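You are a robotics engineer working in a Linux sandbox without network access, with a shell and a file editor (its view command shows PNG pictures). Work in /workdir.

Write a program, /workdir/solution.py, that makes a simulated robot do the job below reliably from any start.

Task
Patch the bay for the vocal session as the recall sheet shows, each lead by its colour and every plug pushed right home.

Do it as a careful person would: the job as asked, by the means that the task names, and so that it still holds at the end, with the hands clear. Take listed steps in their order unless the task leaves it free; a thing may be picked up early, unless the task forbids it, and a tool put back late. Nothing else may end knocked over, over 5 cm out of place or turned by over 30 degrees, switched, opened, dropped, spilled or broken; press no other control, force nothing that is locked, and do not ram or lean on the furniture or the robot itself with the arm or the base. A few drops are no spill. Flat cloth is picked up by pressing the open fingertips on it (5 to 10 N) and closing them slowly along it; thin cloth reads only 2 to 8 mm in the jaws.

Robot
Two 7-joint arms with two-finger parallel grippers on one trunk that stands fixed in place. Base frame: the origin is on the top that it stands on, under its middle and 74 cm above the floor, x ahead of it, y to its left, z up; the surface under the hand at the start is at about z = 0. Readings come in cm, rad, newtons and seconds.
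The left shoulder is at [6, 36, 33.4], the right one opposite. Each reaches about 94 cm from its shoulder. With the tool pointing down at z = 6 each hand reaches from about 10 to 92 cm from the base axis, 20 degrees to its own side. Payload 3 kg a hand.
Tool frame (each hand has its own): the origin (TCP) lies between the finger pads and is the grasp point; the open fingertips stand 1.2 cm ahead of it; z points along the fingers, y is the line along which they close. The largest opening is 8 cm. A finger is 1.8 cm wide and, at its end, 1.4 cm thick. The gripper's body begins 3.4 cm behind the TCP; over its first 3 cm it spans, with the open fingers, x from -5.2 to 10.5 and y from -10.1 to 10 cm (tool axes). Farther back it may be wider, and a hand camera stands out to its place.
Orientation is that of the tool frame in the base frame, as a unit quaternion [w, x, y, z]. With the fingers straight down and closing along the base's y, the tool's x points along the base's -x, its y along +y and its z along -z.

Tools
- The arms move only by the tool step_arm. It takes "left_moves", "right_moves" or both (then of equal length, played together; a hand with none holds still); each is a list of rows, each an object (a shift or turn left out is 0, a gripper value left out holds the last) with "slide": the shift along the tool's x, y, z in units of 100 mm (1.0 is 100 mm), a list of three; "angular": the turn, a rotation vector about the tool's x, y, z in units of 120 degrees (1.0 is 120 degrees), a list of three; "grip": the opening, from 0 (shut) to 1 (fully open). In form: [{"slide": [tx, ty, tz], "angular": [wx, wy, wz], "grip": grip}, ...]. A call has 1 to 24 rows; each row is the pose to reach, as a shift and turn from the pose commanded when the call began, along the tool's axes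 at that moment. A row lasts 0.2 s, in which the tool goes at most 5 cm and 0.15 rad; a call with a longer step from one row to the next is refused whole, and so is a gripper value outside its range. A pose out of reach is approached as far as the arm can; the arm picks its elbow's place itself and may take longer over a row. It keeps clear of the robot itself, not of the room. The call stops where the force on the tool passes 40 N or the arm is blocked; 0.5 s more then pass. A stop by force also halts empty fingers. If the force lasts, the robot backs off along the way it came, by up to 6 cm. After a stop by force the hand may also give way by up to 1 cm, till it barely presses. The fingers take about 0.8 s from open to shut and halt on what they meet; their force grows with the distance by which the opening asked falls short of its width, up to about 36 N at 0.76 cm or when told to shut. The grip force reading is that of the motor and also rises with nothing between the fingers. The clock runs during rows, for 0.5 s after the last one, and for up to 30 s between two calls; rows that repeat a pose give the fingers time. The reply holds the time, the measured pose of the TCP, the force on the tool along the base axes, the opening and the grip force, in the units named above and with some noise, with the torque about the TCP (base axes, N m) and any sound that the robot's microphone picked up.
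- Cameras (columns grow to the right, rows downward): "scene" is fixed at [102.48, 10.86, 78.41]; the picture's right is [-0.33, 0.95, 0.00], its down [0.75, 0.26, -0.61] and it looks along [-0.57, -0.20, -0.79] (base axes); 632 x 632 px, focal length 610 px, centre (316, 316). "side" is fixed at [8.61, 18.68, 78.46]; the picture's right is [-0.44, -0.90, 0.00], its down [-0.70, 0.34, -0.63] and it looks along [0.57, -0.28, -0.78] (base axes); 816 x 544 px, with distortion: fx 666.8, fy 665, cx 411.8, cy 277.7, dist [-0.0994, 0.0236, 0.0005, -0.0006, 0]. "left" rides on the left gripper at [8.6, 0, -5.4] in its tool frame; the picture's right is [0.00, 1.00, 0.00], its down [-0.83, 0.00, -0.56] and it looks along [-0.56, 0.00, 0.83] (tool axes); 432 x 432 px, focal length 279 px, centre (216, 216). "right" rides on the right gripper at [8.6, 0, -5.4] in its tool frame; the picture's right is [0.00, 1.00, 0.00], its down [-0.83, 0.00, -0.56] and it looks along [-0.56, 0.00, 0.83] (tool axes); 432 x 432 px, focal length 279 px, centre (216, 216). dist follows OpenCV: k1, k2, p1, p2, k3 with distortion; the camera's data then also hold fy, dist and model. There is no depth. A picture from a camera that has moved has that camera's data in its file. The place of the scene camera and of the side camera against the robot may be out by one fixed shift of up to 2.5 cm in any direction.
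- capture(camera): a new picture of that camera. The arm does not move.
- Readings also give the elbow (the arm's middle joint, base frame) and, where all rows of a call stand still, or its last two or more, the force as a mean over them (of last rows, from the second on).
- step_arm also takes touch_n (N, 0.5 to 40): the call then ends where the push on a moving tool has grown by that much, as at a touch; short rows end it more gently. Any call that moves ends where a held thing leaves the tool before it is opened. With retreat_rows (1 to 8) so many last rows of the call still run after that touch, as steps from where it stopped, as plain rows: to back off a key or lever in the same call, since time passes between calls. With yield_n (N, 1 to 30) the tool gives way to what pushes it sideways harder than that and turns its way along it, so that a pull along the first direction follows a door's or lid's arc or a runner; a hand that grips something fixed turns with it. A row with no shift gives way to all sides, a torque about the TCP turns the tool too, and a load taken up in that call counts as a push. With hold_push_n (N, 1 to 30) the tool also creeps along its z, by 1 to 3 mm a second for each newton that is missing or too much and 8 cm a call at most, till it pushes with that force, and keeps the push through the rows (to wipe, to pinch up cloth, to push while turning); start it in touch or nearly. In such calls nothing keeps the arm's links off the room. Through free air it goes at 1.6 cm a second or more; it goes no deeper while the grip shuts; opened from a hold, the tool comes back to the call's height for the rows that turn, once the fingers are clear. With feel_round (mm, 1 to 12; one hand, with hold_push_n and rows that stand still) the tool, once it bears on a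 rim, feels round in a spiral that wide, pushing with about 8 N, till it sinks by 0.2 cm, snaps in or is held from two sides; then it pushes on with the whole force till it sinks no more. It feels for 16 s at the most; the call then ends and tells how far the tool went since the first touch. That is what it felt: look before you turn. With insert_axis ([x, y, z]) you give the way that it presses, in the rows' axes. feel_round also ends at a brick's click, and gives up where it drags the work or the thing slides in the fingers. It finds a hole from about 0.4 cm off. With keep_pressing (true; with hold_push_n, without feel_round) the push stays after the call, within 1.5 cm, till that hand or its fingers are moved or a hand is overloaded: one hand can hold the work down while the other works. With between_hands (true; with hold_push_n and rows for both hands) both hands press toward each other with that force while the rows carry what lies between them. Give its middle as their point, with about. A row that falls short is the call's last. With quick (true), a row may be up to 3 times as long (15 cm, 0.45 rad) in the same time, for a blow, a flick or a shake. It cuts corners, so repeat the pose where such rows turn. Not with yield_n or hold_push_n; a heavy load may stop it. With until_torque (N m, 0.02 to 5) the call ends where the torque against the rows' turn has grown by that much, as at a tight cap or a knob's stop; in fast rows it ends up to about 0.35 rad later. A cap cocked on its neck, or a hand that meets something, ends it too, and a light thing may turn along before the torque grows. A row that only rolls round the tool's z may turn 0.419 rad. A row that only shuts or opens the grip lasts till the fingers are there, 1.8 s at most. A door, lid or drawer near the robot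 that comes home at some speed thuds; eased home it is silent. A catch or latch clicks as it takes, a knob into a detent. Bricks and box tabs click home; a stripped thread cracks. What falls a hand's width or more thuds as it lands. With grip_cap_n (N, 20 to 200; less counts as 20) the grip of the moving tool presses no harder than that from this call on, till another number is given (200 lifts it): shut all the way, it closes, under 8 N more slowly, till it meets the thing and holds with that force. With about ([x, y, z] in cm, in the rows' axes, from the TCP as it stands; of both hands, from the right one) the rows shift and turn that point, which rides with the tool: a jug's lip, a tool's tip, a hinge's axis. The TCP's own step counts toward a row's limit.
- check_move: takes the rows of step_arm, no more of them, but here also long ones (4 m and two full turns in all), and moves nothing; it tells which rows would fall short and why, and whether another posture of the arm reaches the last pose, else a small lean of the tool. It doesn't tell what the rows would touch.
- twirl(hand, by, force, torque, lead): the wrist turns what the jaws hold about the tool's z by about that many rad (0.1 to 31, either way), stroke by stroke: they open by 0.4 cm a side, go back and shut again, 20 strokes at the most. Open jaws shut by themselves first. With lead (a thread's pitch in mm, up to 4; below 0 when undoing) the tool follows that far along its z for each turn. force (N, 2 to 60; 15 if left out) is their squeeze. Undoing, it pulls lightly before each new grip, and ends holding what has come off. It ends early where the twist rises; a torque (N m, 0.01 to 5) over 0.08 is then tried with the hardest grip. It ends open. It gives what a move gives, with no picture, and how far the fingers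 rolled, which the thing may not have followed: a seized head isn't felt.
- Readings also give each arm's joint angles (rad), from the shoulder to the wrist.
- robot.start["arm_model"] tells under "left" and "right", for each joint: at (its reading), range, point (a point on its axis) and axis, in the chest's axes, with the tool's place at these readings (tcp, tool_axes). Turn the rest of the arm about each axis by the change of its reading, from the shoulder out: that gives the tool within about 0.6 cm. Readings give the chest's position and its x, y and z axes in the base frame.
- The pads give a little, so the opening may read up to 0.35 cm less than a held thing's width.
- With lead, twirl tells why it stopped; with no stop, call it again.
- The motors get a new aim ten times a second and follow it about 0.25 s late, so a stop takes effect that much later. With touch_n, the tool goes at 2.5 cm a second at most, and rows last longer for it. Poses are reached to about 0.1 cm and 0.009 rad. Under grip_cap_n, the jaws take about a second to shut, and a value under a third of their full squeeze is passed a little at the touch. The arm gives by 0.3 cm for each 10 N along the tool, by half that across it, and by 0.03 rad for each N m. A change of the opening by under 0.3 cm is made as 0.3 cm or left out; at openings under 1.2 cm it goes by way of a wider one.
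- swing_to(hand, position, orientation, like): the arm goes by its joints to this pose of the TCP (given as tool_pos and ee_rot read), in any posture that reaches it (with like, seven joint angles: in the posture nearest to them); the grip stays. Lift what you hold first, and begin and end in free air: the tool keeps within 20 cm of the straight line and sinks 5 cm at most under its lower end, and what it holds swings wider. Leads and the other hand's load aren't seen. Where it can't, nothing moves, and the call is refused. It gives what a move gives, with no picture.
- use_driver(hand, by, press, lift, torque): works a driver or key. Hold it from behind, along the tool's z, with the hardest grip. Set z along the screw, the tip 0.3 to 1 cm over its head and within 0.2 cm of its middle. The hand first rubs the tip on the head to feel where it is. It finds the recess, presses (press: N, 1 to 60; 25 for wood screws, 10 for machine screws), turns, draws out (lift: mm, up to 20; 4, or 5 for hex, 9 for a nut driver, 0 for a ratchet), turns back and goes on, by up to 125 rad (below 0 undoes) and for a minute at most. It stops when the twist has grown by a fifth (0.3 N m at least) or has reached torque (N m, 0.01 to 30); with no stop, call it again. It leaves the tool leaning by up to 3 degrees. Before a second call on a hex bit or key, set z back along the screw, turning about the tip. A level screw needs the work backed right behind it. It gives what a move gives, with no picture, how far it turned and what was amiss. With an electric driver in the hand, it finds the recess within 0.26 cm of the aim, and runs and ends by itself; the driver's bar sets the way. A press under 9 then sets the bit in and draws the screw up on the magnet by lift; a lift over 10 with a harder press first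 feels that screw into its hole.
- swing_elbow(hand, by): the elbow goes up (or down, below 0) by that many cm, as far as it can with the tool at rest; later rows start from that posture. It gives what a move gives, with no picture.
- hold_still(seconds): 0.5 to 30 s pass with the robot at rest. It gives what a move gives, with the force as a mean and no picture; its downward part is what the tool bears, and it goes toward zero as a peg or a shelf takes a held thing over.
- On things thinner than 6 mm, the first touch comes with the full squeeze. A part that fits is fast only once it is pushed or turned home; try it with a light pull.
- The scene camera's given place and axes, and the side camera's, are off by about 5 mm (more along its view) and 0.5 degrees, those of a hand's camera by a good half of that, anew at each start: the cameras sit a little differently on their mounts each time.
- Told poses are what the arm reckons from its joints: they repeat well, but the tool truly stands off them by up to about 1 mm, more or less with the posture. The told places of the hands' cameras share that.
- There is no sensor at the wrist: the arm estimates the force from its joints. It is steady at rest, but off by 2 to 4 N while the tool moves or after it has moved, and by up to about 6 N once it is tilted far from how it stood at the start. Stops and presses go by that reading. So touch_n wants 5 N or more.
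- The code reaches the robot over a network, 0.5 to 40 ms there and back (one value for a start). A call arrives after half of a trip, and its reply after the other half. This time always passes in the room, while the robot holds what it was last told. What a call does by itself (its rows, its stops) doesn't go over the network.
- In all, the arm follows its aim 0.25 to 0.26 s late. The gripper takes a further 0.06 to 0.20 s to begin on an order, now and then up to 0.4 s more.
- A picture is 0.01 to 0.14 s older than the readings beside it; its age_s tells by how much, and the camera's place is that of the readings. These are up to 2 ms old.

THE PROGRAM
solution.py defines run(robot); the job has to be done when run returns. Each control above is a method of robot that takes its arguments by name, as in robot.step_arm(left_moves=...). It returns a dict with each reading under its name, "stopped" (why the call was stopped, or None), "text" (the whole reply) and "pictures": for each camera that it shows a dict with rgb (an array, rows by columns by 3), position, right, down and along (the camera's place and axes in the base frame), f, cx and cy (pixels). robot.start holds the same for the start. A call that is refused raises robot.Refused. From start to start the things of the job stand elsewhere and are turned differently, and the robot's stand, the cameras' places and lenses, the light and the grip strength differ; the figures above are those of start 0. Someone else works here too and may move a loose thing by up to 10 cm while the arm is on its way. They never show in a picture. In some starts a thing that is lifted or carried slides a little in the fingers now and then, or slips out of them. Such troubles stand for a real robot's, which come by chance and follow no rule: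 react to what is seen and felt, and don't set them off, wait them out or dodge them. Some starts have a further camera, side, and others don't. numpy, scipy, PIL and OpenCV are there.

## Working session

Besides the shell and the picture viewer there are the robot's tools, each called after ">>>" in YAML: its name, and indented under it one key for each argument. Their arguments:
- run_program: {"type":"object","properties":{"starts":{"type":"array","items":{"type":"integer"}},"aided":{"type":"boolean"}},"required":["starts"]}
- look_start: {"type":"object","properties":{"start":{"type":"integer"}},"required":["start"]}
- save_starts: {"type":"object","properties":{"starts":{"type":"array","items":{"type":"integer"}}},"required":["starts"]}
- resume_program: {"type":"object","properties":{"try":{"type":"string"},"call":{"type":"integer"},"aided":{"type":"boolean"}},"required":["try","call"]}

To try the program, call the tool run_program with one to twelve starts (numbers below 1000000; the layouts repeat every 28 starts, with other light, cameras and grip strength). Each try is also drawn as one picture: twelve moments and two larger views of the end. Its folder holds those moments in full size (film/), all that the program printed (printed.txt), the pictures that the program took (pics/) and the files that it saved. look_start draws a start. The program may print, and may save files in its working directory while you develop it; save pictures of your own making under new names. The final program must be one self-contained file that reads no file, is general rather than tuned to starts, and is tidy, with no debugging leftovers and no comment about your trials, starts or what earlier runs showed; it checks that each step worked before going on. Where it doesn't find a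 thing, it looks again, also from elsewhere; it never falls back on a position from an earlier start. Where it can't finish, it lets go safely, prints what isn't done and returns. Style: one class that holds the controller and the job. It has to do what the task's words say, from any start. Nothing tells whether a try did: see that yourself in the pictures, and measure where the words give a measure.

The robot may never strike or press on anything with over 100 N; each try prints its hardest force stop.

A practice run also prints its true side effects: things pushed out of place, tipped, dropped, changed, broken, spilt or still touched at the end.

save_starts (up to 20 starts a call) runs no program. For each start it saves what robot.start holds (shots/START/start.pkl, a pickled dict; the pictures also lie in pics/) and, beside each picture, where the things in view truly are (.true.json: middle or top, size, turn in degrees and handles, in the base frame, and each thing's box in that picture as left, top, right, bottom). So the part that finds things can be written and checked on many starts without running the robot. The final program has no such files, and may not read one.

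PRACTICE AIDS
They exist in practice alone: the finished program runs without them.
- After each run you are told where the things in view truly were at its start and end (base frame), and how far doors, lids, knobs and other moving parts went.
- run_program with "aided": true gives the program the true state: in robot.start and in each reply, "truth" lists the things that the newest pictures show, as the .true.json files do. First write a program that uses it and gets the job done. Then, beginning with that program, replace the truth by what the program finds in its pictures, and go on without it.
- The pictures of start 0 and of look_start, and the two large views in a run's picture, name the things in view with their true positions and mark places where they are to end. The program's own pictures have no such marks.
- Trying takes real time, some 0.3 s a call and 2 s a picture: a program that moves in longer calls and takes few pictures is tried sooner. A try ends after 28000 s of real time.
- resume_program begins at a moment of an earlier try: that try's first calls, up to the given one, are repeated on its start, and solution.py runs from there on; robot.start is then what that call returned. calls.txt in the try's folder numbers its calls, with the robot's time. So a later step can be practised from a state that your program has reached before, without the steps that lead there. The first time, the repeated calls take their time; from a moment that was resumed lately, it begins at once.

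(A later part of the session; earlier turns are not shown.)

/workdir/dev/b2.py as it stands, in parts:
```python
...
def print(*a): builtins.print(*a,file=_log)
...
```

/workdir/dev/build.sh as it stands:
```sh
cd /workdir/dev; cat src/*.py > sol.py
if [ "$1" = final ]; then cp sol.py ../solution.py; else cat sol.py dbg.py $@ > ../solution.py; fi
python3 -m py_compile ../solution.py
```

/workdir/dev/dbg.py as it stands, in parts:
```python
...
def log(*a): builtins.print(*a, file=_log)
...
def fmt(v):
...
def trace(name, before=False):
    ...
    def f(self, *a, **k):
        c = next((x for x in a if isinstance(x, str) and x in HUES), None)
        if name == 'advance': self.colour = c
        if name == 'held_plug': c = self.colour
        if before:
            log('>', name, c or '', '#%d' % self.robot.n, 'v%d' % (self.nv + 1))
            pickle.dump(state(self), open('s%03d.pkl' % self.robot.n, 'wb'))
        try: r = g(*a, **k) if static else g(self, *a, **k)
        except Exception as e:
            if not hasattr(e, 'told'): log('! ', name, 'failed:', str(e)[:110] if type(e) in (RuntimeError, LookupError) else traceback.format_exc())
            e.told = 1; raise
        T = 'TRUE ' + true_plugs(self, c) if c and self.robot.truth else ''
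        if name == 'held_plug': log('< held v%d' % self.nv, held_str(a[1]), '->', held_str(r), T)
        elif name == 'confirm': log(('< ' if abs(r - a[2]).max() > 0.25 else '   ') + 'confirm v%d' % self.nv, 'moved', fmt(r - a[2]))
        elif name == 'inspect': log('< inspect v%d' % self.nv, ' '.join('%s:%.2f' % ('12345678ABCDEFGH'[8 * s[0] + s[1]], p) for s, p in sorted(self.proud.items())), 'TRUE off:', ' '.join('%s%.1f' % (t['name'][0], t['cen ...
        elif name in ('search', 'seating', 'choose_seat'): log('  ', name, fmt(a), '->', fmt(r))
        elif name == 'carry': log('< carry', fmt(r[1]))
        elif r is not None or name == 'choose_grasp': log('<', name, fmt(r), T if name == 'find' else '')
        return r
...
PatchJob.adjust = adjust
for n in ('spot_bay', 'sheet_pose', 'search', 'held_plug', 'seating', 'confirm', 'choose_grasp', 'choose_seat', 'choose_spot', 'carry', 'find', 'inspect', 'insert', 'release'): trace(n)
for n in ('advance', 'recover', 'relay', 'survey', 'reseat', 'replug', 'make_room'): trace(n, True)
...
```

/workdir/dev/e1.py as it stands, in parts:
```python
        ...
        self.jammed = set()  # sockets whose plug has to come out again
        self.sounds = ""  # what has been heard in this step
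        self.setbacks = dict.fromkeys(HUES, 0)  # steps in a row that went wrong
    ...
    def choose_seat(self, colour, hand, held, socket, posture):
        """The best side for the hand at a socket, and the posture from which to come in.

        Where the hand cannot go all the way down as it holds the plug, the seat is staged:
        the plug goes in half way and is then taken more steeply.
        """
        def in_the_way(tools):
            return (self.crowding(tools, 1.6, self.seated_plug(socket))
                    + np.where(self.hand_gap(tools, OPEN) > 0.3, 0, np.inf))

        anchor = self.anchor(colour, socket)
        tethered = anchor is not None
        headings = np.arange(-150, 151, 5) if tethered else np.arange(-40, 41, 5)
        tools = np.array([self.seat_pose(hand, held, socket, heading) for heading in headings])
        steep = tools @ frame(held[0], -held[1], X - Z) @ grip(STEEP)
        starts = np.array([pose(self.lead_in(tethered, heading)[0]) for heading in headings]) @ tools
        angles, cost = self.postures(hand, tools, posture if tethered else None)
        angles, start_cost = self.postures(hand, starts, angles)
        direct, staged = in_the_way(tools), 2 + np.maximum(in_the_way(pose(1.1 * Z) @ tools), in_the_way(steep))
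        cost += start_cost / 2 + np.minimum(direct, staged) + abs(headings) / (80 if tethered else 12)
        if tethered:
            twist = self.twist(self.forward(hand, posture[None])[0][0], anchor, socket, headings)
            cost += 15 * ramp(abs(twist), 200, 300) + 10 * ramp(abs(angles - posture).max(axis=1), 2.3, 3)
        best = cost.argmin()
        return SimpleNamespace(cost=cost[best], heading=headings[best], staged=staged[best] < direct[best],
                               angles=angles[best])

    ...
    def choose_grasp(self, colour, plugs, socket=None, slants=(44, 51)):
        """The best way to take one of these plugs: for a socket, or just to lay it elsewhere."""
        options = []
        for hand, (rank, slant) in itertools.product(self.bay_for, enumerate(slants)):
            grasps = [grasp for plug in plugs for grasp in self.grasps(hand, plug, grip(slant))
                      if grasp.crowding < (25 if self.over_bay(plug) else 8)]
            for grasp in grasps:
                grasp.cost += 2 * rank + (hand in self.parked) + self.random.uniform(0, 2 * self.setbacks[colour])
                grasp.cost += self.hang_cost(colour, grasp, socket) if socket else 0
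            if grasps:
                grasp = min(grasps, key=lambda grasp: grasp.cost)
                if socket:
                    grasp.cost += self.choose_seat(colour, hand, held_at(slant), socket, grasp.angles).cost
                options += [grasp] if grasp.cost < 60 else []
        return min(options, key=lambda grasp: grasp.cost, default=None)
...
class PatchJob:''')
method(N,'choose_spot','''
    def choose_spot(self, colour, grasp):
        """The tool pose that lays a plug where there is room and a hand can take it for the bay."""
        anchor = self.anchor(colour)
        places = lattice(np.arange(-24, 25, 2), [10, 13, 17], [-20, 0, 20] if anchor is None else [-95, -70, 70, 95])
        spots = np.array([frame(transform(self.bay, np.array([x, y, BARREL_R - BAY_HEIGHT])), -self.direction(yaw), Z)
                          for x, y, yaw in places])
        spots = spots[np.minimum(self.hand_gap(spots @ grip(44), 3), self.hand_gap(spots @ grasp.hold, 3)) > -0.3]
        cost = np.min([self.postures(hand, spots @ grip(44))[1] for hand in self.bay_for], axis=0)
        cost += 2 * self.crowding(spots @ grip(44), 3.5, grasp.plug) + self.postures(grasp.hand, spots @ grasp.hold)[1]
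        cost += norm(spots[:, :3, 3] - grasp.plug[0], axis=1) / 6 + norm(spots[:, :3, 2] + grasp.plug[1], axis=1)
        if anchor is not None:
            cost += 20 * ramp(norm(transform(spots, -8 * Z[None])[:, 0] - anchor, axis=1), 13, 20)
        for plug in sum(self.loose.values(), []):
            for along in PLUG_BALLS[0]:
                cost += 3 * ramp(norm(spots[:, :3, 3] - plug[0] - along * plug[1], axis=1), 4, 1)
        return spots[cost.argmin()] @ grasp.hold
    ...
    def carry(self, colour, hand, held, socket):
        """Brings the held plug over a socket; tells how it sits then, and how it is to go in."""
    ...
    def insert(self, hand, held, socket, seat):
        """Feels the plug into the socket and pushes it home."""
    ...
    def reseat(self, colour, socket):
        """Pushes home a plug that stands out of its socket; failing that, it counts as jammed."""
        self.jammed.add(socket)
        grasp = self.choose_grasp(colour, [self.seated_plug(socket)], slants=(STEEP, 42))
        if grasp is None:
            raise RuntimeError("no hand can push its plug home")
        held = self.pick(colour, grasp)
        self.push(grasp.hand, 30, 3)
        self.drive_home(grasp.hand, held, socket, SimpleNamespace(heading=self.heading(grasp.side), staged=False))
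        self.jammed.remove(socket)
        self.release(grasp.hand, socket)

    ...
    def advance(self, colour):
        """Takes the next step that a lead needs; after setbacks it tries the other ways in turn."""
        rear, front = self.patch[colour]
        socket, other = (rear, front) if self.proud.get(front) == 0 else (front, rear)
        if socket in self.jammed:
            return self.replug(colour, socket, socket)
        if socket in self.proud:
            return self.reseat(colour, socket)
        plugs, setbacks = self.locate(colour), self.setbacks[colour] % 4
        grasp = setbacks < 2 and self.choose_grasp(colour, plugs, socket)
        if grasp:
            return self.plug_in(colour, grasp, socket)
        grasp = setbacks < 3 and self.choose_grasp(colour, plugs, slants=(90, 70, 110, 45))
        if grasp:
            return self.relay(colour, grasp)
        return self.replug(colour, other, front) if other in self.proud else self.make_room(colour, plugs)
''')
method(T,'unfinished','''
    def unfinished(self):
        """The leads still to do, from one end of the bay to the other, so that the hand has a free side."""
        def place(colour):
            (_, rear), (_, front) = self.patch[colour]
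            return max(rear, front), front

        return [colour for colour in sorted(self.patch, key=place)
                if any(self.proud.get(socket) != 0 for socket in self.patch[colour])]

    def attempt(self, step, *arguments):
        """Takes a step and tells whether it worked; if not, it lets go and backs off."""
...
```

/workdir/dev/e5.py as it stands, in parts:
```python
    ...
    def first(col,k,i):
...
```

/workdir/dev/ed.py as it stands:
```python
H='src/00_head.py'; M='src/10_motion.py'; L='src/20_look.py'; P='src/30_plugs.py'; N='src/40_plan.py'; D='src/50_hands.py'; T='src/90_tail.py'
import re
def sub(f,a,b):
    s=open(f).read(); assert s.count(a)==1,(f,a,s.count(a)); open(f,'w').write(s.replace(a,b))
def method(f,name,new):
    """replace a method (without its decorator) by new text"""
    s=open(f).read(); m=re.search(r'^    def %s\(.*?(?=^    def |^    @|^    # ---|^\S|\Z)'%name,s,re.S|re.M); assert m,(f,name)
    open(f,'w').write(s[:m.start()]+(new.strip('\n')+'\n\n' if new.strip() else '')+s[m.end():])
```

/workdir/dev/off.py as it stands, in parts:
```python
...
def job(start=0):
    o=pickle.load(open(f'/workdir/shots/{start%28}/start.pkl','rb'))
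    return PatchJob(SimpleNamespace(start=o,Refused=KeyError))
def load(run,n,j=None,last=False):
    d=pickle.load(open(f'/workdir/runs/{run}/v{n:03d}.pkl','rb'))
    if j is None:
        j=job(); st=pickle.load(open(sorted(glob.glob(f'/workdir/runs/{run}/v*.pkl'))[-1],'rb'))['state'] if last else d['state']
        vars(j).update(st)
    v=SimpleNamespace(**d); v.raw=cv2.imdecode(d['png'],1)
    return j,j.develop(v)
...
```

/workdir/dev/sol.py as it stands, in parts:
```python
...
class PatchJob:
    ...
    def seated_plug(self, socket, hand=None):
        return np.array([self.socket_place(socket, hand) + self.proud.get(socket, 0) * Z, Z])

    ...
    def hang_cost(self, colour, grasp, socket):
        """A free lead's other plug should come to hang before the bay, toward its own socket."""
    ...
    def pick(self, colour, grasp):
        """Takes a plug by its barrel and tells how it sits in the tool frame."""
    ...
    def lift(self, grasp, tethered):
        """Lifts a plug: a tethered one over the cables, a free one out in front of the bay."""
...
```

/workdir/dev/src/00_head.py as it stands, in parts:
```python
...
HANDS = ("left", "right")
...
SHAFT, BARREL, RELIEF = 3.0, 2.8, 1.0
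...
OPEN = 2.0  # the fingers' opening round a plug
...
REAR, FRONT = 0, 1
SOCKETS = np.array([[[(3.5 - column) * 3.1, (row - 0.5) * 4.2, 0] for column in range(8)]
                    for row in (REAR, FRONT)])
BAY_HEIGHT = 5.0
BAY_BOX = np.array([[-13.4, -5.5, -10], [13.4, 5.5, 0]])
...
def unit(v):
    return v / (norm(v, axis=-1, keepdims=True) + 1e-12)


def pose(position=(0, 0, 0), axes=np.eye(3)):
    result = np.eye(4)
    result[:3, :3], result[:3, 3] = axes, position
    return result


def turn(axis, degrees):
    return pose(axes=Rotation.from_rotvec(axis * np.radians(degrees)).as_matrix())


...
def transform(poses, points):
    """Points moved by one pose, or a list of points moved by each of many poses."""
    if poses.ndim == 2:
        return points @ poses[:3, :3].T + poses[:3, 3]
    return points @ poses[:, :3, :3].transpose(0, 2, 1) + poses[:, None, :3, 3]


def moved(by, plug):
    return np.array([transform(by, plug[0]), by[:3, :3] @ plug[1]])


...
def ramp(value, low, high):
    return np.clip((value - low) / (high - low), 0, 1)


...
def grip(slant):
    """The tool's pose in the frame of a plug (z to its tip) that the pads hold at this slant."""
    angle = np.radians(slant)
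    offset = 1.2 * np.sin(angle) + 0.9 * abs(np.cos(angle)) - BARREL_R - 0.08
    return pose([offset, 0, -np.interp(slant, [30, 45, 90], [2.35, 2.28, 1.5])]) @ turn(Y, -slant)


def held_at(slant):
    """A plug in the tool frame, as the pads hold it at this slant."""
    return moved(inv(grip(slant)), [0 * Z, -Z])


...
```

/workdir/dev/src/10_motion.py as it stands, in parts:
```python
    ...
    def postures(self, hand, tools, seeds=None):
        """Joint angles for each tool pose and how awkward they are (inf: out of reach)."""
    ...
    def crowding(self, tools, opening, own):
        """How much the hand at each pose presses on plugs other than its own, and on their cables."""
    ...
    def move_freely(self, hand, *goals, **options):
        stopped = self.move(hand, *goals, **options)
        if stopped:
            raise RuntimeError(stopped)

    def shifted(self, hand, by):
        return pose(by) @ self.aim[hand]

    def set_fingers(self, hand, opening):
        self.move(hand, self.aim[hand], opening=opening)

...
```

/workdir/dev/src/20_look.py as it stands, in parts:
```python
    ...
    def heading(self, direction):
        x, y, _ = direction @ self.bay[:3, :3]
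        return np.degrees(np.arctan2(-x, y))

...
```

```bash
cd /workdir/dev; cat > e2.py <<'E'
from ed import *
sub(N,"""        headings = np.arange(-150, 151, 5) if tethered else np.arange(-40, 41, 5)
""","""        free = np.arange(-30, 31, 5) if socket[0] == FRONT else np.array([-110, -100, -90, -80, 80, 90, 100, 110])
        headings = np.arange(-150, 151, 10) if tethered else free
""")
sub(N,"""        cost += start_cost / 2 + np.minimum(direct, staged) + abs(headings) / (80 if tethered else 12)
""","""        cost += start_cost / 2 + np.minimum(direct, staged)
""")
sub(N,"""2.3, 3)
""","""2.3, 3)
        cost += abs(headings) / (12 if socket[0] == FRONT else 80)
""")
method(N,'hang_cost','')
sub(N,"""                grasp.cost += self.hang_cost(colour, grasp, socket) if socket else 0
""","")
sub(N,"""                    grasp.cost += self.choose_seat(colour, hand, held_at(slant), socket, grasp.angles).cost
""","""                    seat = self.choose_seat(colour, hand, held_at(slant), socket, grasp.angles)
                    grasp.cost, grasp.socket, grasp.heading = grasp.cost + seat.cost, socket, seat.heading
""")
sub(N,"    def choose_spot(",'''    def choose_first(self, colour, plugs):
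        """The best way to begin a free lead: which plug to take, and for which of its sockets."""
        options = []
        for plug, socket in itertools.product(plugs, self.patch[colour]):
            grasp = self.choose_grasp(colour, [plug], socket)
            if grasp:
                beside = sum(other[0] - plug[0] for other in plugs) @ np.cross(grasp.side, plug[1])
                grasp.cost += self.second_cost(colour, socket, 5 * np.sign(beside) * turn(Z, grasp.heading)[:3, 0])
                options += [grasp] if grasp.cost < 90 else []
        return min(options, key=lambda grasp: grasp.cost, default=None)

    def second_cost(self, colour, first, hang):
        """The cost of the second plug, if it hangs so from the first and comes to lean on the bay's front."""
        x, y, _ = SOCKETS[first] + hang
        if y < -0.5:
            return np.inf
        leaning = moved(self.bay, [[x, BAY_BOX[1, 1] + 1.4, SHAFT - BAY_HEIGHT], unit(Z - 0.3 * Y)])
        self.proud[first] = 0
        grasp = self.choose_grasp(colour, [leaning], self.patch[colour][first[0] == REAR], slants=[44])
        del self.proud[first]
        return (grasp.cost if grasp else 50) + 25 * ramp(abs(x), 11, 15)

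    def choose_spot(''')
sub(T,"""        socket, other = (rear, front) if self.proud.get(front) == 0 else (front, rear)
        if socket in self.jammed:
            return self.replug(colour, socket, socket)
        if socket in self.proud:
            return self.reseat(colour, socket)
""","""        for socket in (front, rear):
            if self.proud.get(socket):
                return self.replug(colour, socket) if socket in self.jammed else self.reseat(colour, socket)
        socket, other = (rear, front) if front in self.proud else (front, rear)
""")
sub(T,"""        grasp = setbacks < 2 and self.choose_grasp(colour, plugs, socket)
        if grasp:
            return self.plug_in(colour, grasp, socket)
""","""        grasp = self.choose_grasp(colour, plugs, socket) if other in self.proud else self.choose_first(colour, plugs)
        if grasp and setbacks < 2:
            return self.plug_in(colour, grasp)
""")
sub(T,"self.replug(colour, other, front)","self.replug(colour, other)")
method(T,'plug_in','''
    def plug_in(self, colour, grasp):
        """Takes a plug, which may be in its socket already, and puts it home."""
        held = self.pick(colour, grasp)
        self.proud.pop(grasp.socket, None)
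        self.lift(grasp, self.out(colour) < 2)
        held, seat = self.carry(colour, grasp.hand, held, grasp.socket)
        self.insert(grasp.hand, held, grasp.socket, seat)
        self.release(grasp.hand, grasp.socket)
''')
method(T,'replug','''
    def replug(self, colour, socket):
        """Draws a plug out and high up and sets it in anew, so that its lead falls differently."""
        self.jammed.discard(socket)
        grasp = self.choose_grasp(colour, [self.seated_plug(socket)], socket)
        if grasp is None:
            raise RuntimeError("no hand can draw its plug out")
        self.plug_in(colour, grasp)
''')
method(T,'unfinished','''
    def unfinished(self):
        """The leads still to do; short spans come first, so that the longer ones arch over them."""
        def span(colour):
            (_, rear), (_, front) = self.patch[colour]
            return abs(rear - front), rear

        return [colour for colour in sorted(self.patch, key=span)
                if any(self.proud.get(socket) != 0 for socket in self.patch[colour])]
''')
sub(T,"\n\ndef run","\n\n\ndef run")
sub(T,"self.release(grasp.hand, grasp.socket)","self.release(colour, grasp.hand)")
sub(T,"self.release(grasp.hand, socket)","self.release(colour, grasp.hand)")
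method(D,'release','''
    def release(self, colour, hand):
        """Lets go of a plug in its socket and draws the hand out from among the cables."""
        self.set_fingers(hand, OPEN)
        away = unit(self.aim[hand][:3, 0] * [1, 1, 0])
        if self.out(colour) or transform(inv(self.bay), self.aim[hand][:3, 3])[1] > 0:
            way = [7 * away + 4 * Z, 7 * away + 12 * Z]
        else:
            way = [2 * away + 4 * Z, 5 * away + 11 * Z, 5 * away + 20 * Z]
        self.move_freely(hand, *(self.shifted(hand, by) for by in way), pace=1.5)
''')
s=open('dbg.py').read()
s=s.replace("elif name in ('search', 'seating', 'choose_seat')","elif name in ('search', 'seating', 'choose_seat', 'choose_grasp')").replace("if before:\n            log('>', name, c or '',","if name == 'reach': log('< reach', fmt(a[1]), getattr(a[1], 'socket', ''))\n        if before:\n            log('>', name, c or '',").replace("'insert', 'release')","'insert', 'release', 'reach')").replace("elif r is not None or name == 'choose_grasp'","elif r is not None and name != 'reach'")
open('dbg.py','w').write(s)
E
python3 e2.py; sh build.sh
cat > p1.py <<'E'
from off import *
import json
for s in map(int,sys.argv[1:]):
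    j=job(s); j.bay=pose([52,-21,5])
    th={tuple(t['centre']):t for f in glob.glob(f'../shots/{s}/pics/000_s*.true.json') for t in json.load(open(f))['things'] if 'plug' in t['name']}.values()
    y=-26 if s in(3,4,21) else -21
    j.bay=pose([52,y,5]); j.bay_for={h:j.bay for h in HANDS}; j.sheet=j.bay@pose([0,-14 if s%2 else -9.5,-5])@turn(Z,180)@turn(X,60)
    j.patch=dict(red=((0,1),(1,0)),orange=((0,4),(1,6)),yellow=((0,2),(1,2)),green=((0,0),(1,3)),purple=((0,3),(1,1)),white=((0,7),(1,5)))
    for t in th:
        ax=turn(Z,t['yaw']-180)[:3,1]; j.loose[t['name'].split()[0]].append(np.array([np.array([*t['centre'][:2],.69])-.4*ax,ax]))
    j.loose['white']=[np.array([[x,9,.69],Y]) for x in (64,68)]
    out=[];t0=time.time()
    for c in j.unfinished():
        r,f=j.patch[c]; first=f
        if j.loose[c] and (c in('yellow','red') or s<2):
            g=j.choose_first(c,j.loose[c]); k=''
            if g is None: g=j.choose_grasp(c,j.loose[c],slants=(90,70,110,45)); k='RELAY'
            else: first=g.socket; k='%s%d@%.0f'%('RF'[first[0]],g.heading,g.plug[0,0]-np.mean([p[0,0] for p in j.loose[c]]))
            out.append(f'{c[0]}{k}:'+(f'{g.hand[0]}{np.degrees(np.arccos(g.hold[2,2])):.0f}/{g.cost:.0f}' if g else 'NONE')+(str(np.round(j.loose[c][0][0,:2]).astype(int)) if k=='RELAY' or g.cost>18 else ''))
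        j.loose[c]=[]; j.proud[f]=0; j.proud[r]=0
    print(s,y,*out,'%.0fs'%(time.time()-t0),flush=True)
E
python3 p1.py $(seq 0 2 27) > ../tmp/a.txt & python3 p1.py $(seq 1 2 27) > ../tmp/b.txt; wait; sort -n ../tmp/a.txt ../tmp/b.txt
```

```text
0 -21 yF0@-2:l44/23[ 76 -12] rR-90@-2:r44/4 pF0@-2:l44/11 oF0@2:l44/15 wF-5@-2:l44/8 gF5@-2:l44/10 12s
1 -21 yF0@2:r44/10 rRELAY:NONE[ 34 -19] pF0@-2:l44/12 oF0@2:l44/15 wF-5@-2:l44/8 gF5@-2:l44/7 9s
2 -21 yRELAY:r90/0[ 79 -15] rR-90@-2:r44/5 3s
3 -26 yRELAY:r90/0[ 76 -18] rRELAY:l110/6[ 33 -26] 2s
4 -26 yR-80@-2:r44/4 rF0@1:l44/24[38 -5] 4s
5 -21 yR-80@-2:r44/5 rR-90@-2:r44/4 4s
6 -21 yF0@-2:l44/22[79 -5] rR-90@-2:r44/5 3s
7 -21 yF0@2:r44/10 rR-90@-2:r44/4 3s
8 -21 yF0@2:r44/15 rR-90@-2:r44/4 3s
9 -21 yR-80@-2:r44/6 rR-90@-2:r44/4 4s
10 -21 yR-80@-2:r44/5 rR-90@-2:r44/4 4s
11 -21 yRELAY:r90/0[ 76 -19] rR-90@-2:r44/4 3s
12 -21 yRELAY:r90/0[ 77 -14] rR-90@-2:r44/4 4s
13 -21 yRELAY:r90/2[79 -8] rR-90@-1:r44/9 4s
14 -21 yR-80@-2:r44/4 rR-90@-2:r44/4 5s
15 -21 yR-80@-2:r44/5 rR-90@-2:r44/4 4s
16 -21 yRELAY:r90/0[ 81 -19] rR-90@-2:r51/7 2s
17 -21 yF0@2:r44/12 rR-90@-2:r44/4 3s
18 -21 yRELAY:r90/0[ 82 -18] rR-90@-2:r44/4 4s
19 -21 yRELAY:r90/0[ 76 -15] rR-90@-2:r44/4 4s
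20 -21 yF0@-2:l44/22[77 -9] rR-90@-2:r44/4 4s
21 -26 yF0@2:r44/11 rR-80@-2:r44/5 3s
22 -21 yF0@-2:l44/22[80 -6] rRELAY:l110/5[ 32 -21] 2s
23 -21 yRELAY:r110/4[ 74 -17] rR-90@-2:r44/4 3s
24 -21 yF0@-2:l51/25[77 -7] rR-90@-2:r44/4 3s
25 -21 yF0@-2:l44/21[77 -4] rR-90@-2:r44/4 4s
26 -21 yR-80@-2:r44/7 rR-90@-2:r44/4 5s
27 -21 yF0@2:r44/13 rR-90@-2:r44/8 3s
```

```bash
cd /workdir/dev; cat > e3.py <<'E'
from ed import *
sub(N,"cost += 15 * ramp(abs(twist)","cost += 25 * ramp(abs(twist)")
sub(N,"""        cost = np.min([self.postures(hand, spots @ grip(44))[1] for hand in self.bay_for], axis=0)
        cost += 2 * self.crowding(spots @ grip(44), 3.5, grasp.plug) + self.postures(grasp.hand, spots @ grasp.hold)[1]
""","""        cost = self.postures(grasp.hand, spots @ grasp.hold)[1]
        for beside, weight in ((0, 1), (-4, 0.3), (4, 0.3)):
            tools = spots @ pose(beside * Y) @ grip(44)
            cost += weight * sum(np.minimum(self.postures(hand, tools)[1], 8) for hand in self.bay_for)
            cost += weight * self.crowding(tools, 3.5, grasp.plug)
""")
sub(T,"if grasp and setbacks < 2:","if grasp and setbacks < 2 and (grasp.cost < 28 or colour in self.relaid or other in self.proud):")
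sub(T,"""        grasp = setbacks < 3 and""","""        self.relaid.add(colour)
        grasp = setbacks < 3 and""")
sub(H,"""        self.sounds = ""  #""","""        self.relaid = set()  # leads that have been moved to be easier to take
        self.sounds = ""  #""")
sub('p1.py',"if g is None: g=j.choose_grasp(c,j.loose[c],slants=(90,70,110,45)); k='RELAY'","""if g is None or g.cost>28:
                g=j.choose_grasp(c,j.loose[c],slants=(90,70,110,45)); k='RELAY'; j.loose[c]=[]
                if g: sp=j.choose_spot(c,g)@inv(g.hold); out.append('->%s/%.0f'%(sp[:2,3].round(),j.heading(-sp[:3,2])))""")
E
python3 e3.py; sh build.sh; python3 p1.py 0 2 3 4 6 > ../tmp/a.txt & python3 p1.py 13 18 22 23 25 > ../tmp/b.txt; wait; sort -n ../tmp/a.txt ../tmp/b.txt
```

```text
Traceback (most recent call last):
  File "/workdir/dev/p1.py", line 21, in <module>
    out.append(f'{c[0]}{k}:'+(f'{g.hand[0]}{np.degrees(np.arccos(g.hold[2,2])):.0f}/{g.cost:.0f}' if g else 'NONE')+(str(np.round(j.loose[c][0][0,:2]).astype(int)) if k=='RELAY' or g.cost>18 else ''))
                                                                                                                                  ~~~~~~~~~~^^^
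IndexError: list index out of range
Traceback (most recent call last):
  File "/workdir/dev/p1.py", line 21, in <module>
    out.append(f'{c[0]}{k}:'+(f'{g.hand[0]}{np.degrees(np.arccos(g.hold[2,2])):.0f}/{g.cost:.0f}' if g else 'NONE')+(str(np.round(j.loose[c][0][0,:2]).astype(int)) if k=='RELAY' or g.cost>18 else ''))
                                                                                                                                  ~~~~~~~~~~^^^
IndexError: list index out of range
```

```bash
cd /workdir/dev; sed -i "s/(str(np.round(j.loose\[c\]\[0\]\[0,:2\]).astype(int)) if k=='RELAY' or g.cost>18 else '')/('%s\/%.0f'%(g.plug[0,:2].round(),j.heading(g.plug[1])) if g else '')/" p1.py;  python3 p1.py 0 2 3 4 6 > ../tmp/a.txt & python3 p1.py 13 18 22 23 25 > ../tmp/b.txt; wait; sort -n ../tmp/a.txt ../tmp/b.txt
```

```text
0 -21 ->[68. -8.]/20 yRELAY:r90/0[ 73. -11.]/-11 rR-90@-2:r44/4[36. -5.]/2 pF0@-2:l44/11[ 31. -13.]/-17 oF0@2:l44/18[49. -9.]/6 wF-5@-2:l44/8[64.  9.]/-0 gF5@-2:l44/10[ 53. -10.]/-1 14s
2 -21 ->[68. -8.]/20 yRELAY:r90/0[ 75. -14.]/-18 rR-90@-2:r44/5[ 27. -18.]/-17 4s
3 -26 ->[ 70. -13.]/20 yRELAY:r90/0[ 76. -18.]/-27 ->[36. -9.]/-20 rRELAY:l110/6[ 29. -25.]/-16 3s
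4 -26 yR-80@-2:r44/4[ 73. -12.]/33 ->[38. -9.]/-0 rRELAY:l90/0[38. -5.]/136 6s
6 -21 ->[68. -8.]/20 yRELAY:r90/2[75. -5.]/-8 rR-90@-2:r44/5[ 28. -21.]/31 5s
13 -21 ->[68. -8.]/20 yRELAY:r90/2[75. -5.]/-36 rR-90@-1:r44/9[37. -6.]/16 5s
18 -21 ->[68. -8.]/20 yRELAY:r90/0[ 78. -18.]/0 rR-90@-2:r44/4[ 37. -11.]/7 5s
22 -21 ->[68. -8.]/20 yRELAY:r90/1[76. -7.]/3 ->[40. -4.]/-0 rRELAY:l110/5[ 29. -20.]/-19 4s
23 -21 ->[70. -8.]/20 yRELAY:r110/4[ 74. -17.]/25 rR-90@-2:r44/4[38. -3.]/4 4s
25 -21 ->[68. -8.]/20 yRELAY:r90/1[73. -3.]/-9 rR-90@-2:r44/4[36. -5.]/0 5s
```

>>> run_program:
  starts: [15,7,25,3,13,20,1,5]
  aided: true

```text
start 15: the program ran to its end; ended at 811 s after 504 calls; force stops 0; side effects: none; picture: runs/017_start15/film.png
truly, at the start (base frame, cm): green jack lead middle [54.7, 4.4, 0.4]; green jack plug middle [59.3, -4.5, 0.7], turned -164.0 degrees; green jack plug middle [55.4, -5.6, 0.7], turned -164.0 degrees; red jack lead middle [39.4, 1.4, 0.4]; red jack plug middle [41.4, -8.3, 0.7], turned -180.0 degrees; red jack plug middle [37.4, -8.3, 0.7], turned -180.0 degrees; yellow jack lead middle [73.6, -3.2, 0.4]; yellow jack plug middle [78.2, -12.1, 0.7], turned -164.0 degrees; yellow jack plug middle [74.3, -13.2, 0.7], turned -164.0 degrees; purple jack lead middle [26.8, 5.1, 0.4]; purple jack plug middle [31.3, -3.8, 0.7], turned -165.0 degrees; purple jack plug middle [27.4, -4.9, 0.7], turned -165.0 degrees; orange jack lead middle [46.8, 4.9, 0.4]; orange jack plug middle [50.3, -4.5, 0.7], turned -171.0 degrees; orange jack plug middle [46.3, -5.1, 0.7], turned -171.0 degrees; white jack lead middle [67.4, 6.6, 0.4]
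truly, at the end (base frame, cm): green jack lead middle [57.4, -23.5, 13.6]; green jack plug middle [62.9, -23.1, 5.4], turned -114.0 degrees; green jack plug middle [53.6, -18.9, 5.4], turned 8.0 degrees; red jack lead middle [61.3, -21.5, 15.1]; red jack plug middle [62.9, -18.9, 5.4], turned -88.0 degrees; red jack plug middle [59.8, -23.1, 5.4], turned -93.0 degrees; yellow jack lead middle [56.4, -21.6, 15.2]; yellow jack plug middle [56.7, -18.9, 5.4], turned -78.0 degrees; yellow jack plug middle [56.7, -23.1, 5.4], turned -80.0 degrees; purple jack lead middle [58.0, -22.6, 14.6]; purple jack plug middle [53.5, -23.1, 5.4], turned 21.0 degrees; purple jack plug middle [59.8, -18.9, 5.4], turned -4.0 degrees; orange jack lead middle [46.0, -25.4, 10.3]; orange jack plug middle [44.2, -18.9, 5.4], turned 8.0 degrees; orange jack plug middle [50.5, -23.1, 5.4], turned 37.0 degrees; white jack lead middle [44.8, -24.7, 11.3]
Setback: no plug is in the fingers
Done: the bay is patched as the recall sheet shows.

start 7: the program ran to its end; ended at 937 s after 592 calls; force stops 1, the hardest at 46 N; side effects: none; picture: runs/017_start7/film.png
truly, at the start (base frame, cm): green jack lead middle [57.0, 2.6, 0.4]; green jack plug middle [58.9, -7.2, 0.7], turned 180.0 degrees; green jack plug middle [54.9, -7.2, 0.7], turned 180.0 degrees; red jack lead middle [39.8, 0.4, 0.4]; red jack plug middle [39.9, -9.5, 0.7], turned 169.0 degrees; red jack plug middle [36.0, -8.8, 0.7], turned 169.0 degrees; yellow jack lead middle [71.3, -8.3, 0.4]; yellow jack plug middle [77.3, -16.3, 0.7], turned -155.0 degrees; yellow jack plug middle [73.7, -18.0, 0.7], turned -155.0 degrees; purple jack lead middle [32.5, 5.6, 0.4]; purple jack plug middle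 [30.8, -4.3, 0.7], turned 159.0 degrees; purple jack plug middle [27.1, -2.8, 0.7], turned 159.0 degrees; orange jack lead middle [47.1, 5.7, 0.4]; orange jack plug middle [50.4, -3.8, 0.7], turned -172.0 degrees; orange jack plug middle [46.4, -4.3, 0.7], turned -172.0 degrees; white jack lead middle [66.5, -0.6, 0.7]
truly, at the end (base frame, cm): green jack lead middle [70.0, -14.8, 1.8]; green jack plug middle [59.2, -14.5, 0.7], turned -81.0 degrees; green jack plug middle [63.2, -21.5, 6.6], turned -54.0 degrees; red jack lead middle [61.1, -21.8, 15.1]; red jack plug middle [62.8, -18.9, 5.4], turned -79.0 degrees; red jack plug middle [59.8, -23.1, 5.4], turned -83.0 degrees; yellow jack lead middle [52.0, -22.7, 9.6]; yellow jack plug middle [56.7, -18.9, 5.4], turned 6.0 degrees; yellow jack plug middle [56.6, -23.1, 5.4], turned -22.0 degrees; purple jack lead middle [57.7, -22.4, 14.8]; purple jack plug middle [53.5, -23.1, 5.4], turned 25.0 degrees; purple jack plug middle [59.7, -18.9, 5.4], turned 0.0 degrees; orange jack lead middle [45.5, -25.2, 10.8]; orange jack plug middle [44.2, -18.9, 5.4], turned -4.0 degrees; orange jack plug middle [50.5, -23.1, 5.4], turned 26.0 degrees; white jack lead middle [44.9, -20.9, 14.9]
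Setback: stopped in row 10 (right hand): the held thing left the tool; the commanded pose is now the measured one
Setback: no hand can take its plug
Setback: no hand can take its plug
Setback: stopped in row 3 (right hand): the force on the tool passed its limit at 46 N (the readings are from after the stop); the commanded pose is now the measured one
Setback: no hand can take its plug
Not done: these leads are not home: green

start 25: the program ran to its end; ended at 1025 s after 560 calls; force stops 1, the hardest at 40 N; side effects: none; picture: runs/017_start25/film.png
truly, at the start (base frame, cm): green jack lead middle [56.4, 2.5, 0.4]; green jack plug middle [57.9, -7.3, 0.7], turned 177.0 degrees; green jack plug middle [53.9, -7.1, 0.7], turned 177.0 degrees; red jack lead middle [38.3, 5.3, 0.6]; red jack plug middle [41.2, -4.3, 0.7], turned -175.0 degrees; red jack plug middle [36.5, -4.5, 0.7], turned -180.0 degrees; yellow jack lead middle [76.9, 6.6, 0.4]; yellow jack plug middle [77.3, -3.4, 0.7], turned 171.0 degrees; yellow jack plug middle [73.3, -2.8, 0.7], turned 171.0 degrees; purple jack lead middle [32.1, -0.8, 0.4]; purple jack plug middle [29.6, -10.4, 0.7], turned 153.0 degrees; purple jack plug middle [26.0, -8.8, 0.7], turned 154.0 degrees; orange jack lead middle [47.9, 4.7, 0.4]; orange jack plug middle [49.1, -5.3, 0.7], turned 175.0 degrees; orange jack plug middle [45.1, -4.9, 0.7], turned 175.0 degrees; white jack lead middle [69.7, -5.8, 0.4]
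truly, at the end (base frame, cm): green jack lead middle [57.5, -23.4, 13.7]; green jack plug middle [62.9, -23.1, 5.4], turned -164.0 degrees; green jack plug middle [53.6, -18.9, 5.4], turned 1.0 degrees; red jack lead middle [61.0, -21.2, 15.1]; red jack plug middle [62.8, -18.9, 5.4], turned -82.0 degrees; red jack plug middle [59.8, -23.1, 5.4], turned -87.0 degrees; yellow jack lead middle [56.0, -21.4, 15.1]; yellow jack plug middle [56.7, -18.9, 5.4], turned -66.0 degrees; yellow jack plug middle [56.7, -23.1, 5.4], turned -73.0 degrees; purple jack lead middle [57.8, -22.4, 14.8]; purple jack plug middle [53.5, -23.1, 5.4], turned 26.0 degrees; purple jack plug middle [59.8, -18.9, 5.4], turned 1.0 degrees; orange jack lead middle [45.9, -25.4, 10.1]; orange jack plug middle [44.2, -18.9, 5.4], turned -2.0 degrees; orange jack plug middle [50.5, -23.1, 5.4], turned 29.0 degrees; white jack lead middle [44.8, -24.7, 11.2]
Setback: the arm fell short
Setback: the plug would not go home
Done: the bay is patched as the recall sheet shows.

start 3: the program ran to its end; ended at 882 s after 515 calls; force stops 2, the hardest at 40 N; side effects: none; picture: runs/017_start3/film.png
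truly, at the start (base frame, cm): green jack lead middle [56.3, -5.8, 0.4]; green jack plug middle [58.1, -15.6, 0.7], turned 179.0 degrees; green jack plug middle [54.1, -15.5, 0.7], turned 179.0 degrees; red jack lead middle [33.5, -15.5, 0.4]; red jack plug middle [32.7, -25.4, 0.7], turned 164.0 degrees; red jack plug middle [28.9, -24.4, 0.7], turned 164.0 degrees; yellow jack lead middle [78.5, -8.1, 0.4]; yellow jack plug middle [75.8, -17.7, 0.7], turned 153.0 degrees; yellow jack plug middle [72.2, -15.9, 0.7], turned 153.0 degrees; purple jack lead middle [32.9, 1.2, 0.4]; purple jack plug middle [31.7, -8.8, 0.7], turned 162.0 degrees; purple jack plug middle [27.9, -7.5, 0.7], turned 162.0 degrees; orange jack lead middle [44.6, -4.3, 0.4]; orange jack plug middle [48.1, -13.7, 0.7], turned -171.0 degrees; orange jack plug middle [44.2, -14.3, 0.7], turned -171.0 degrees; white jack lead middle [65.9, -0.7, 0.4]
truly, at the end (base frame, cm): green jack lead middle [58.2, -25.7, 14.9]; green jack plug middle [53.6, -23.9, 5.4], turned 3.0 degrees; green jack plug middle [62.9, -28.1, 5.5], turned -31.0 degrees; red jack lead middle [60.1, -26.6, 14.8]; red jack plug middle [62.8, -23.9, 5.4], turned -83.0 degrees; red jack plug middle [59.8, -28.1, 5.4], turned -89.0 degrees; yellow jack lead middle [67.8, -3.9, 0.4]; yellow jack plug middle [71.6, -12.8, 0.7], turned -169.0 degrees; yellow jack plug middle [68.8, -13.9, 0.7], turned -164.0 degrees; purple jack lead middle [57.4, -27.4, 14.9]; purple jack plug middle [53.5, -28.1, 5.4], turned 33.0 degrees; purple jack plug middle [59.7, -23.9, 5.4], turned 8.0 degrees; orange jack lead middle [45.6, -30.2, 10.8]; orange jack plug middle [44.2, -23.9, 5.4], turned 0.0 degrees; orange jack plug middle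 [50.5, -28.1, 5.4], turned 34.0 degrees; white jack lead middle [45.2, -26.5, 14.9]
Setback: the fingers met something on the way to the plug
Setback: the fingers met something on the way to the plug
Not done: these leads are not home: yellow

start 13: the program ran to its end; ended at 1320 s after 816 calls; force stops 2, the hardest at 40 N; side effects: none; picture: runs/017_start13/film.png
truly, at the start (base frame, cm): green jack lead middle [63.4, 2.3, 0.6]; green jack plug middle [59.5, -6.5, 0.7], turned 146.0 degrees; green jack plug middle [58.0, -5.8, 0.7], turned 156.0 degrees; red jack lead middle [36.1, 3.8, 0.4]; red jack plug middle [39.8, -5.3, 0.7], turned -169.0 degrees; red jack plug middle [36.9, -6.0, 0.7], turned -164.0 degrees; yellow jack lead middle [83.0, 1.7, 0.4]; yellow jack plug middle [78.9, -7.4, 0.7], turned 144.0 degrees; yellow jack plug middle [75.6, -5.0, 0.7], turned 144.0 degrees; purple jack lead middle [32.5, -6.3, 0.4]; purple jack plug middle [34.2, -16.2, 0.7], turned 179.0 degrees; purple jack plug middle [30.2, -16.0, 0.7], turned 178.0 degrees; orange jack lead middle [44.7, 0.1, 0.4]; orange jack plug middle [48.2, -9.3, 0.7], turned -171.0 degrees; orange jack plug middle [44.3, -9.9, 0.7], turned -171.0 degrees; white jack lead middle [67.6, 0.4, 0.5]
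truly, at the end (base frame, cm): green jack lead middle [74.7, -19.3, 0.9]; green jack plug middle [64.5, -14.5, 0.7], turned -105.0 degrees; green jack plug middle [66.7, -25.3, 4.6], turned -76.0 degrees; red jack lead middle [61.0, -21.8, 15.1]; red jack plug middle [62.8, -18.9, 5.4], turned -79.0 degrees; red jack plug middle [59.7, -23.1, 5.4], turned -83.0 degrees; yellow jack lead middle [55.0, -24.8, 8.7]; yellow jack plug middle [56.7, -23.1, 5.4], turned -84.0 degrees; yellow jack plug middle [56.6, -18.9, 5.4], turned 4.0 degrees; purple jack lead middle [57.7, -22.4, 14.8]; purple jack plug middle [53.5, -23.1, 5.4], turned 26.0 degrees; purple jack plug middle [59.7, -18.9, 5.4], turned 1.0 degrees; orange jack lead middle [45.7, -25.3, 10.8]; orange jack plug middle [44.2, -18.9, 5.4], turned 5.0 degrees; orange jack plug middle [50.5, -23.1, 5.4], turned 37.0 degrees; white jack lead middle [45.4, -16.0, 8.0]
Setback: the arm fell short
Setback: the plug is no longer where it was seen
Setback: no plug is in the fingers
Setback: the plug is no longer where it was seen
Setback: stopped in row 10 (right hand): the held thing left the tool; the commanded pose is now the measured one
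Setback: the lead was not found
Setback: no hand can take its plug
Not done: these leads are not home: white, green

start 20: the program ran to its end; ended at 737 s after 458 calls; force stops 1, the hardest at 40 N; side effects: none; picture: runs/017_start20/film.png
truly, at the start (base frame, cm): green jack lead middle [55.1, 4.4, 0.4]; green jack plug middle [59.4, -4.6, 0.7], turned -165.0 degrees; green jack plug middle [55.5, -5.6, 0.7], turned -167.0 degrees; red jack lead middle [40.2, -0.3, 0.4]; red jack plug middle [40.3, -10.3, 0.7], turned 169.0 degrees; red jack plug middle [36.4, -9.5, 0.7], turned 169.0 degrees; yellow jack lead middle [76.2, 0.8, 0.4]; yellow jack plug middle [76.9, -9.1, 0.7], turned 172.0 degrees; yellow jack plug middle [72.9, -8.6, 0.7], turned 172.0 degrees; purple jack lead middle [24.2, -0.4, 0.4]; purple jack plug middle [29.4, -9.0, 0.7], turned -160.0 degrees; purple jack plug middle [25.6, -10.3, 0.7], turned -160.0 degrees; orange jack lead middle [49.9, 5.1, 0.6]; orange jack plug middle [47.4, -4.4, 0.7], turned 155.0 degrees; orange jack plug middle [45.0, -3.5, 0.7], turned 161.0 degrees; white jack lead middle [64.4, 0.5, 0.4]
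truly, at the end (base frame, cm): green jack lead middle [57.6, -23.3, 13.8]; green jack plug middle [62.9, -23.1, 5.4], turned -127.0 degrees; green jack plug middle [53.6, -18.9, 5.4], turned 4.0 degrees; red jack lead middle [61.2, -21.3, 15.1]; red jack plug middle [62.9, -18.9, 5.4], turned -85.0 degrees; red jack plug middle [59.8, -23.1, 5.4], turned -91.0 degrees; yellow jack lead middle [55.9, -21.6, 15.1]; yellow jack plug middle [56.7, -18.9, 5.4], turned -68.0 degrees; yellow jack plug middle [56.7, -23.1, 5.4], turned -79.0 degrees; purple jack lead middle [57.9, -22.5, 14.7]; purple jack plug middle [53.5, -23.1, 5.4], turned 25.0 degrees; purple jack plug middle [59.8, -18.9, 5.4], turned -3.0 degrees; orange jack lead middle [45.8, -25.4, 10.5]; orange jack plug middle [44.2, -18.9, 5.4], turned -13.0 degrees; orange jack plug middle [50.5, -23.1, 5.4], turned 26.0 degrees; white jack lead middle [44.6, -24.7, 11.2]
Done: the bay is patched as the recall sheet shows.

start 1: the program ran to its end; ended at 770 s after 455 calls; force stops 2, the hardest at 40 N; side effects: none; picture: runs/017_start1/film.png
truly, at the start (base frame, cm): green jack lead middle [58.4, 1.1, 0.4]; green jack plug middle [60.5, -8.7, 0.7], turned -179.0 degrees; green jack plug middle [56.5, -8.7, 0.7], turned -179.0 degrees; red jack lead middle [34.9, -9.0, 0.4]; red jack plug middle [33.7, -19.0, 0.7], turned 162.0 degrees; red jack plug middle [29.9, -17.7, 0.7], turned 162.0 degrees; yellow jack lead middle [72.6, -14.0, 0.4]; yellow jack plug middle [78.8, -21.8, 0.7], turned -153.0 degrees; yellow jack plug middle [75.2, -23.6, 0.7], turned -153.0 degrees; purple jack lead middle [31.2, 10.9, 0.3]; purple jack plug middle [33.8, 1.3, 0.7], turned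 -176.0 degrees; purple jack plug middle [29.9, 1.0, 0.7], turned -176.0 degrees; orange jack lead middle [50.2, 1.2, 0.4]; orange jack plug middle [52.3, -8.6, 0.7], turned -180.0 degrees; orange jack plug middle [48.3, -8.6, 0.7], turned -180.0 degrees; white jack lead middle [67.2, 0.6, 0.4]
truly, at the end (base frame, cm): green jack lead middle [58.1, -22.5, 14.0]; green jack plug middle [62.9, -23.1, 5.4], turned -123.0 degrees; green jack plug middle [53.6, -18.9, 5.4], turned 2.0 degrees; red jack lead middle [35.1, -9.1, 0.4]; red jack plug middle [34.5, -19.2, 0.7], turned 164.0 degrees; red jack plug middle [29.9, -17.7, 0.7], turned 162.0 degrees; yellow jack lead middle [52.0, -22.7, 9.4]; yellow jack plug middle [56.7, -18.9, 5.4], turned 0.0 degrees; yellow jack plug middle [56.6, -23.1, 5.4], turned -24.0 degrees; purple jack lead middle [58.0, -23.6, 14.1]; purple jack plug middle [53.5, -23.1, 5.4], turned 24.0 degrees; purple jack plug middle [59.8, -18.9, 5.4], turned 2.0 degrees; orange jack lead middle [45.7, -25.3, 10.8]; orange jack plug middle [44.2, -18.9, 5.4], turned 5.0 degrees; orange jack plug middle [50.5, -23.1, 5.4], turned 36.0 degrees; white jack lead middle [44.9, -24.8, 10.3]
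Not done: these leads are not home: red

start 5: the program ran to its end; ended at 983 s after 618 calls; force stops 1, the hardest at 40 N; side effects: none; picture: runs/017_start5/film.png
truly, at the start (base frame, cm): green jack lead middle [57.4, 4.9, 0.4]; green jack plug middle [58.4, -4.7, 0.7], turned 173.0 degrees; green jack plug middle [54.5, -4.8, 0.7], turned 174.0 degrees; red jack lead middle [39.2, 0.1, 0.4]; red jack plug middle [40.6, -9.8, 0.7], turned 177.0 degrees; red jack plug middle [36.6, -9.6, 0.7], turned 177.0 degrees; yellow jack lead middle [74.2, -1.9, 0.4]; yellow jack plug middle [80.8, -9.5, 0.7], turned -151.0 degrees; yellow jack plug middle [77.3, -11.4, 0.7], turned -151.0 degrees; purple jack lead middle [29.6, -0.2, 0.4]; purple jack plug middle [31.3, -10.0, 0.7], turned 179.0 degrees; purple jack plug middle [27.3, -9.9, 0.7], turned 179.0 degrees; orange jack lead middle [48.7, 4.4, 0.4]; orange jack plug middle [49.7, -5.5, 0.7], turned 175.0 degrees; orange jack plug middle [45.8, -5.1, 0.7], turned 175.0 degrees; white jack lead middle [64.8, 4.0, 0.4]
truly, at the end (base frame, cm): green jack lead middle [57.9, -20.4, 14.8]; green jack plug middle [53.6, -18.9, 5.4], turned -1.0 degrees; green jack plug middle [62.9, -23.1, 5.4], turned -116.0 degrees; red jack lead middle [59.4, -20.9, 13.0]; red jack plug middle [62.8, -18.9, 5.4], turned -83.0 degrees; red jack plug middle [59.7, -23.1, 5.4], turned -90.0 degrees; yellow jack lead middle [55.7, -21.4, 15.1]; yellow jack plug middle [56.7, -18.9, 5.4], turned -77.0 degrees; yellow jack plug middle [56.6, -23.1, 5.4], turned -80.0 degrees; purple jack lead middle [56.8, -23.6, 13.1]; purple jack plug middle [53.5, -23.1, 5.4], turned 24.0 degrees; purple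 jack plug middle [59.8, -18.9, 5.4], turned 3.0 degrees; orange jack lead middle [39.7, -21.5, 6.1]; orange jack plug middle [41.2, -13.3, 0.7], turned -56.0 degrees; orange jack plug middle [44.2, -18.9, 5.4], turned 9.0 degrees; white jack lead middle [45.3, -24.6, 11.1]
Setback: the plug did not find its socket
Setback: the plug is no longer where it was seen
Setback: the plug is no longer where it was seen
Not done: these leads are not home: orange
```

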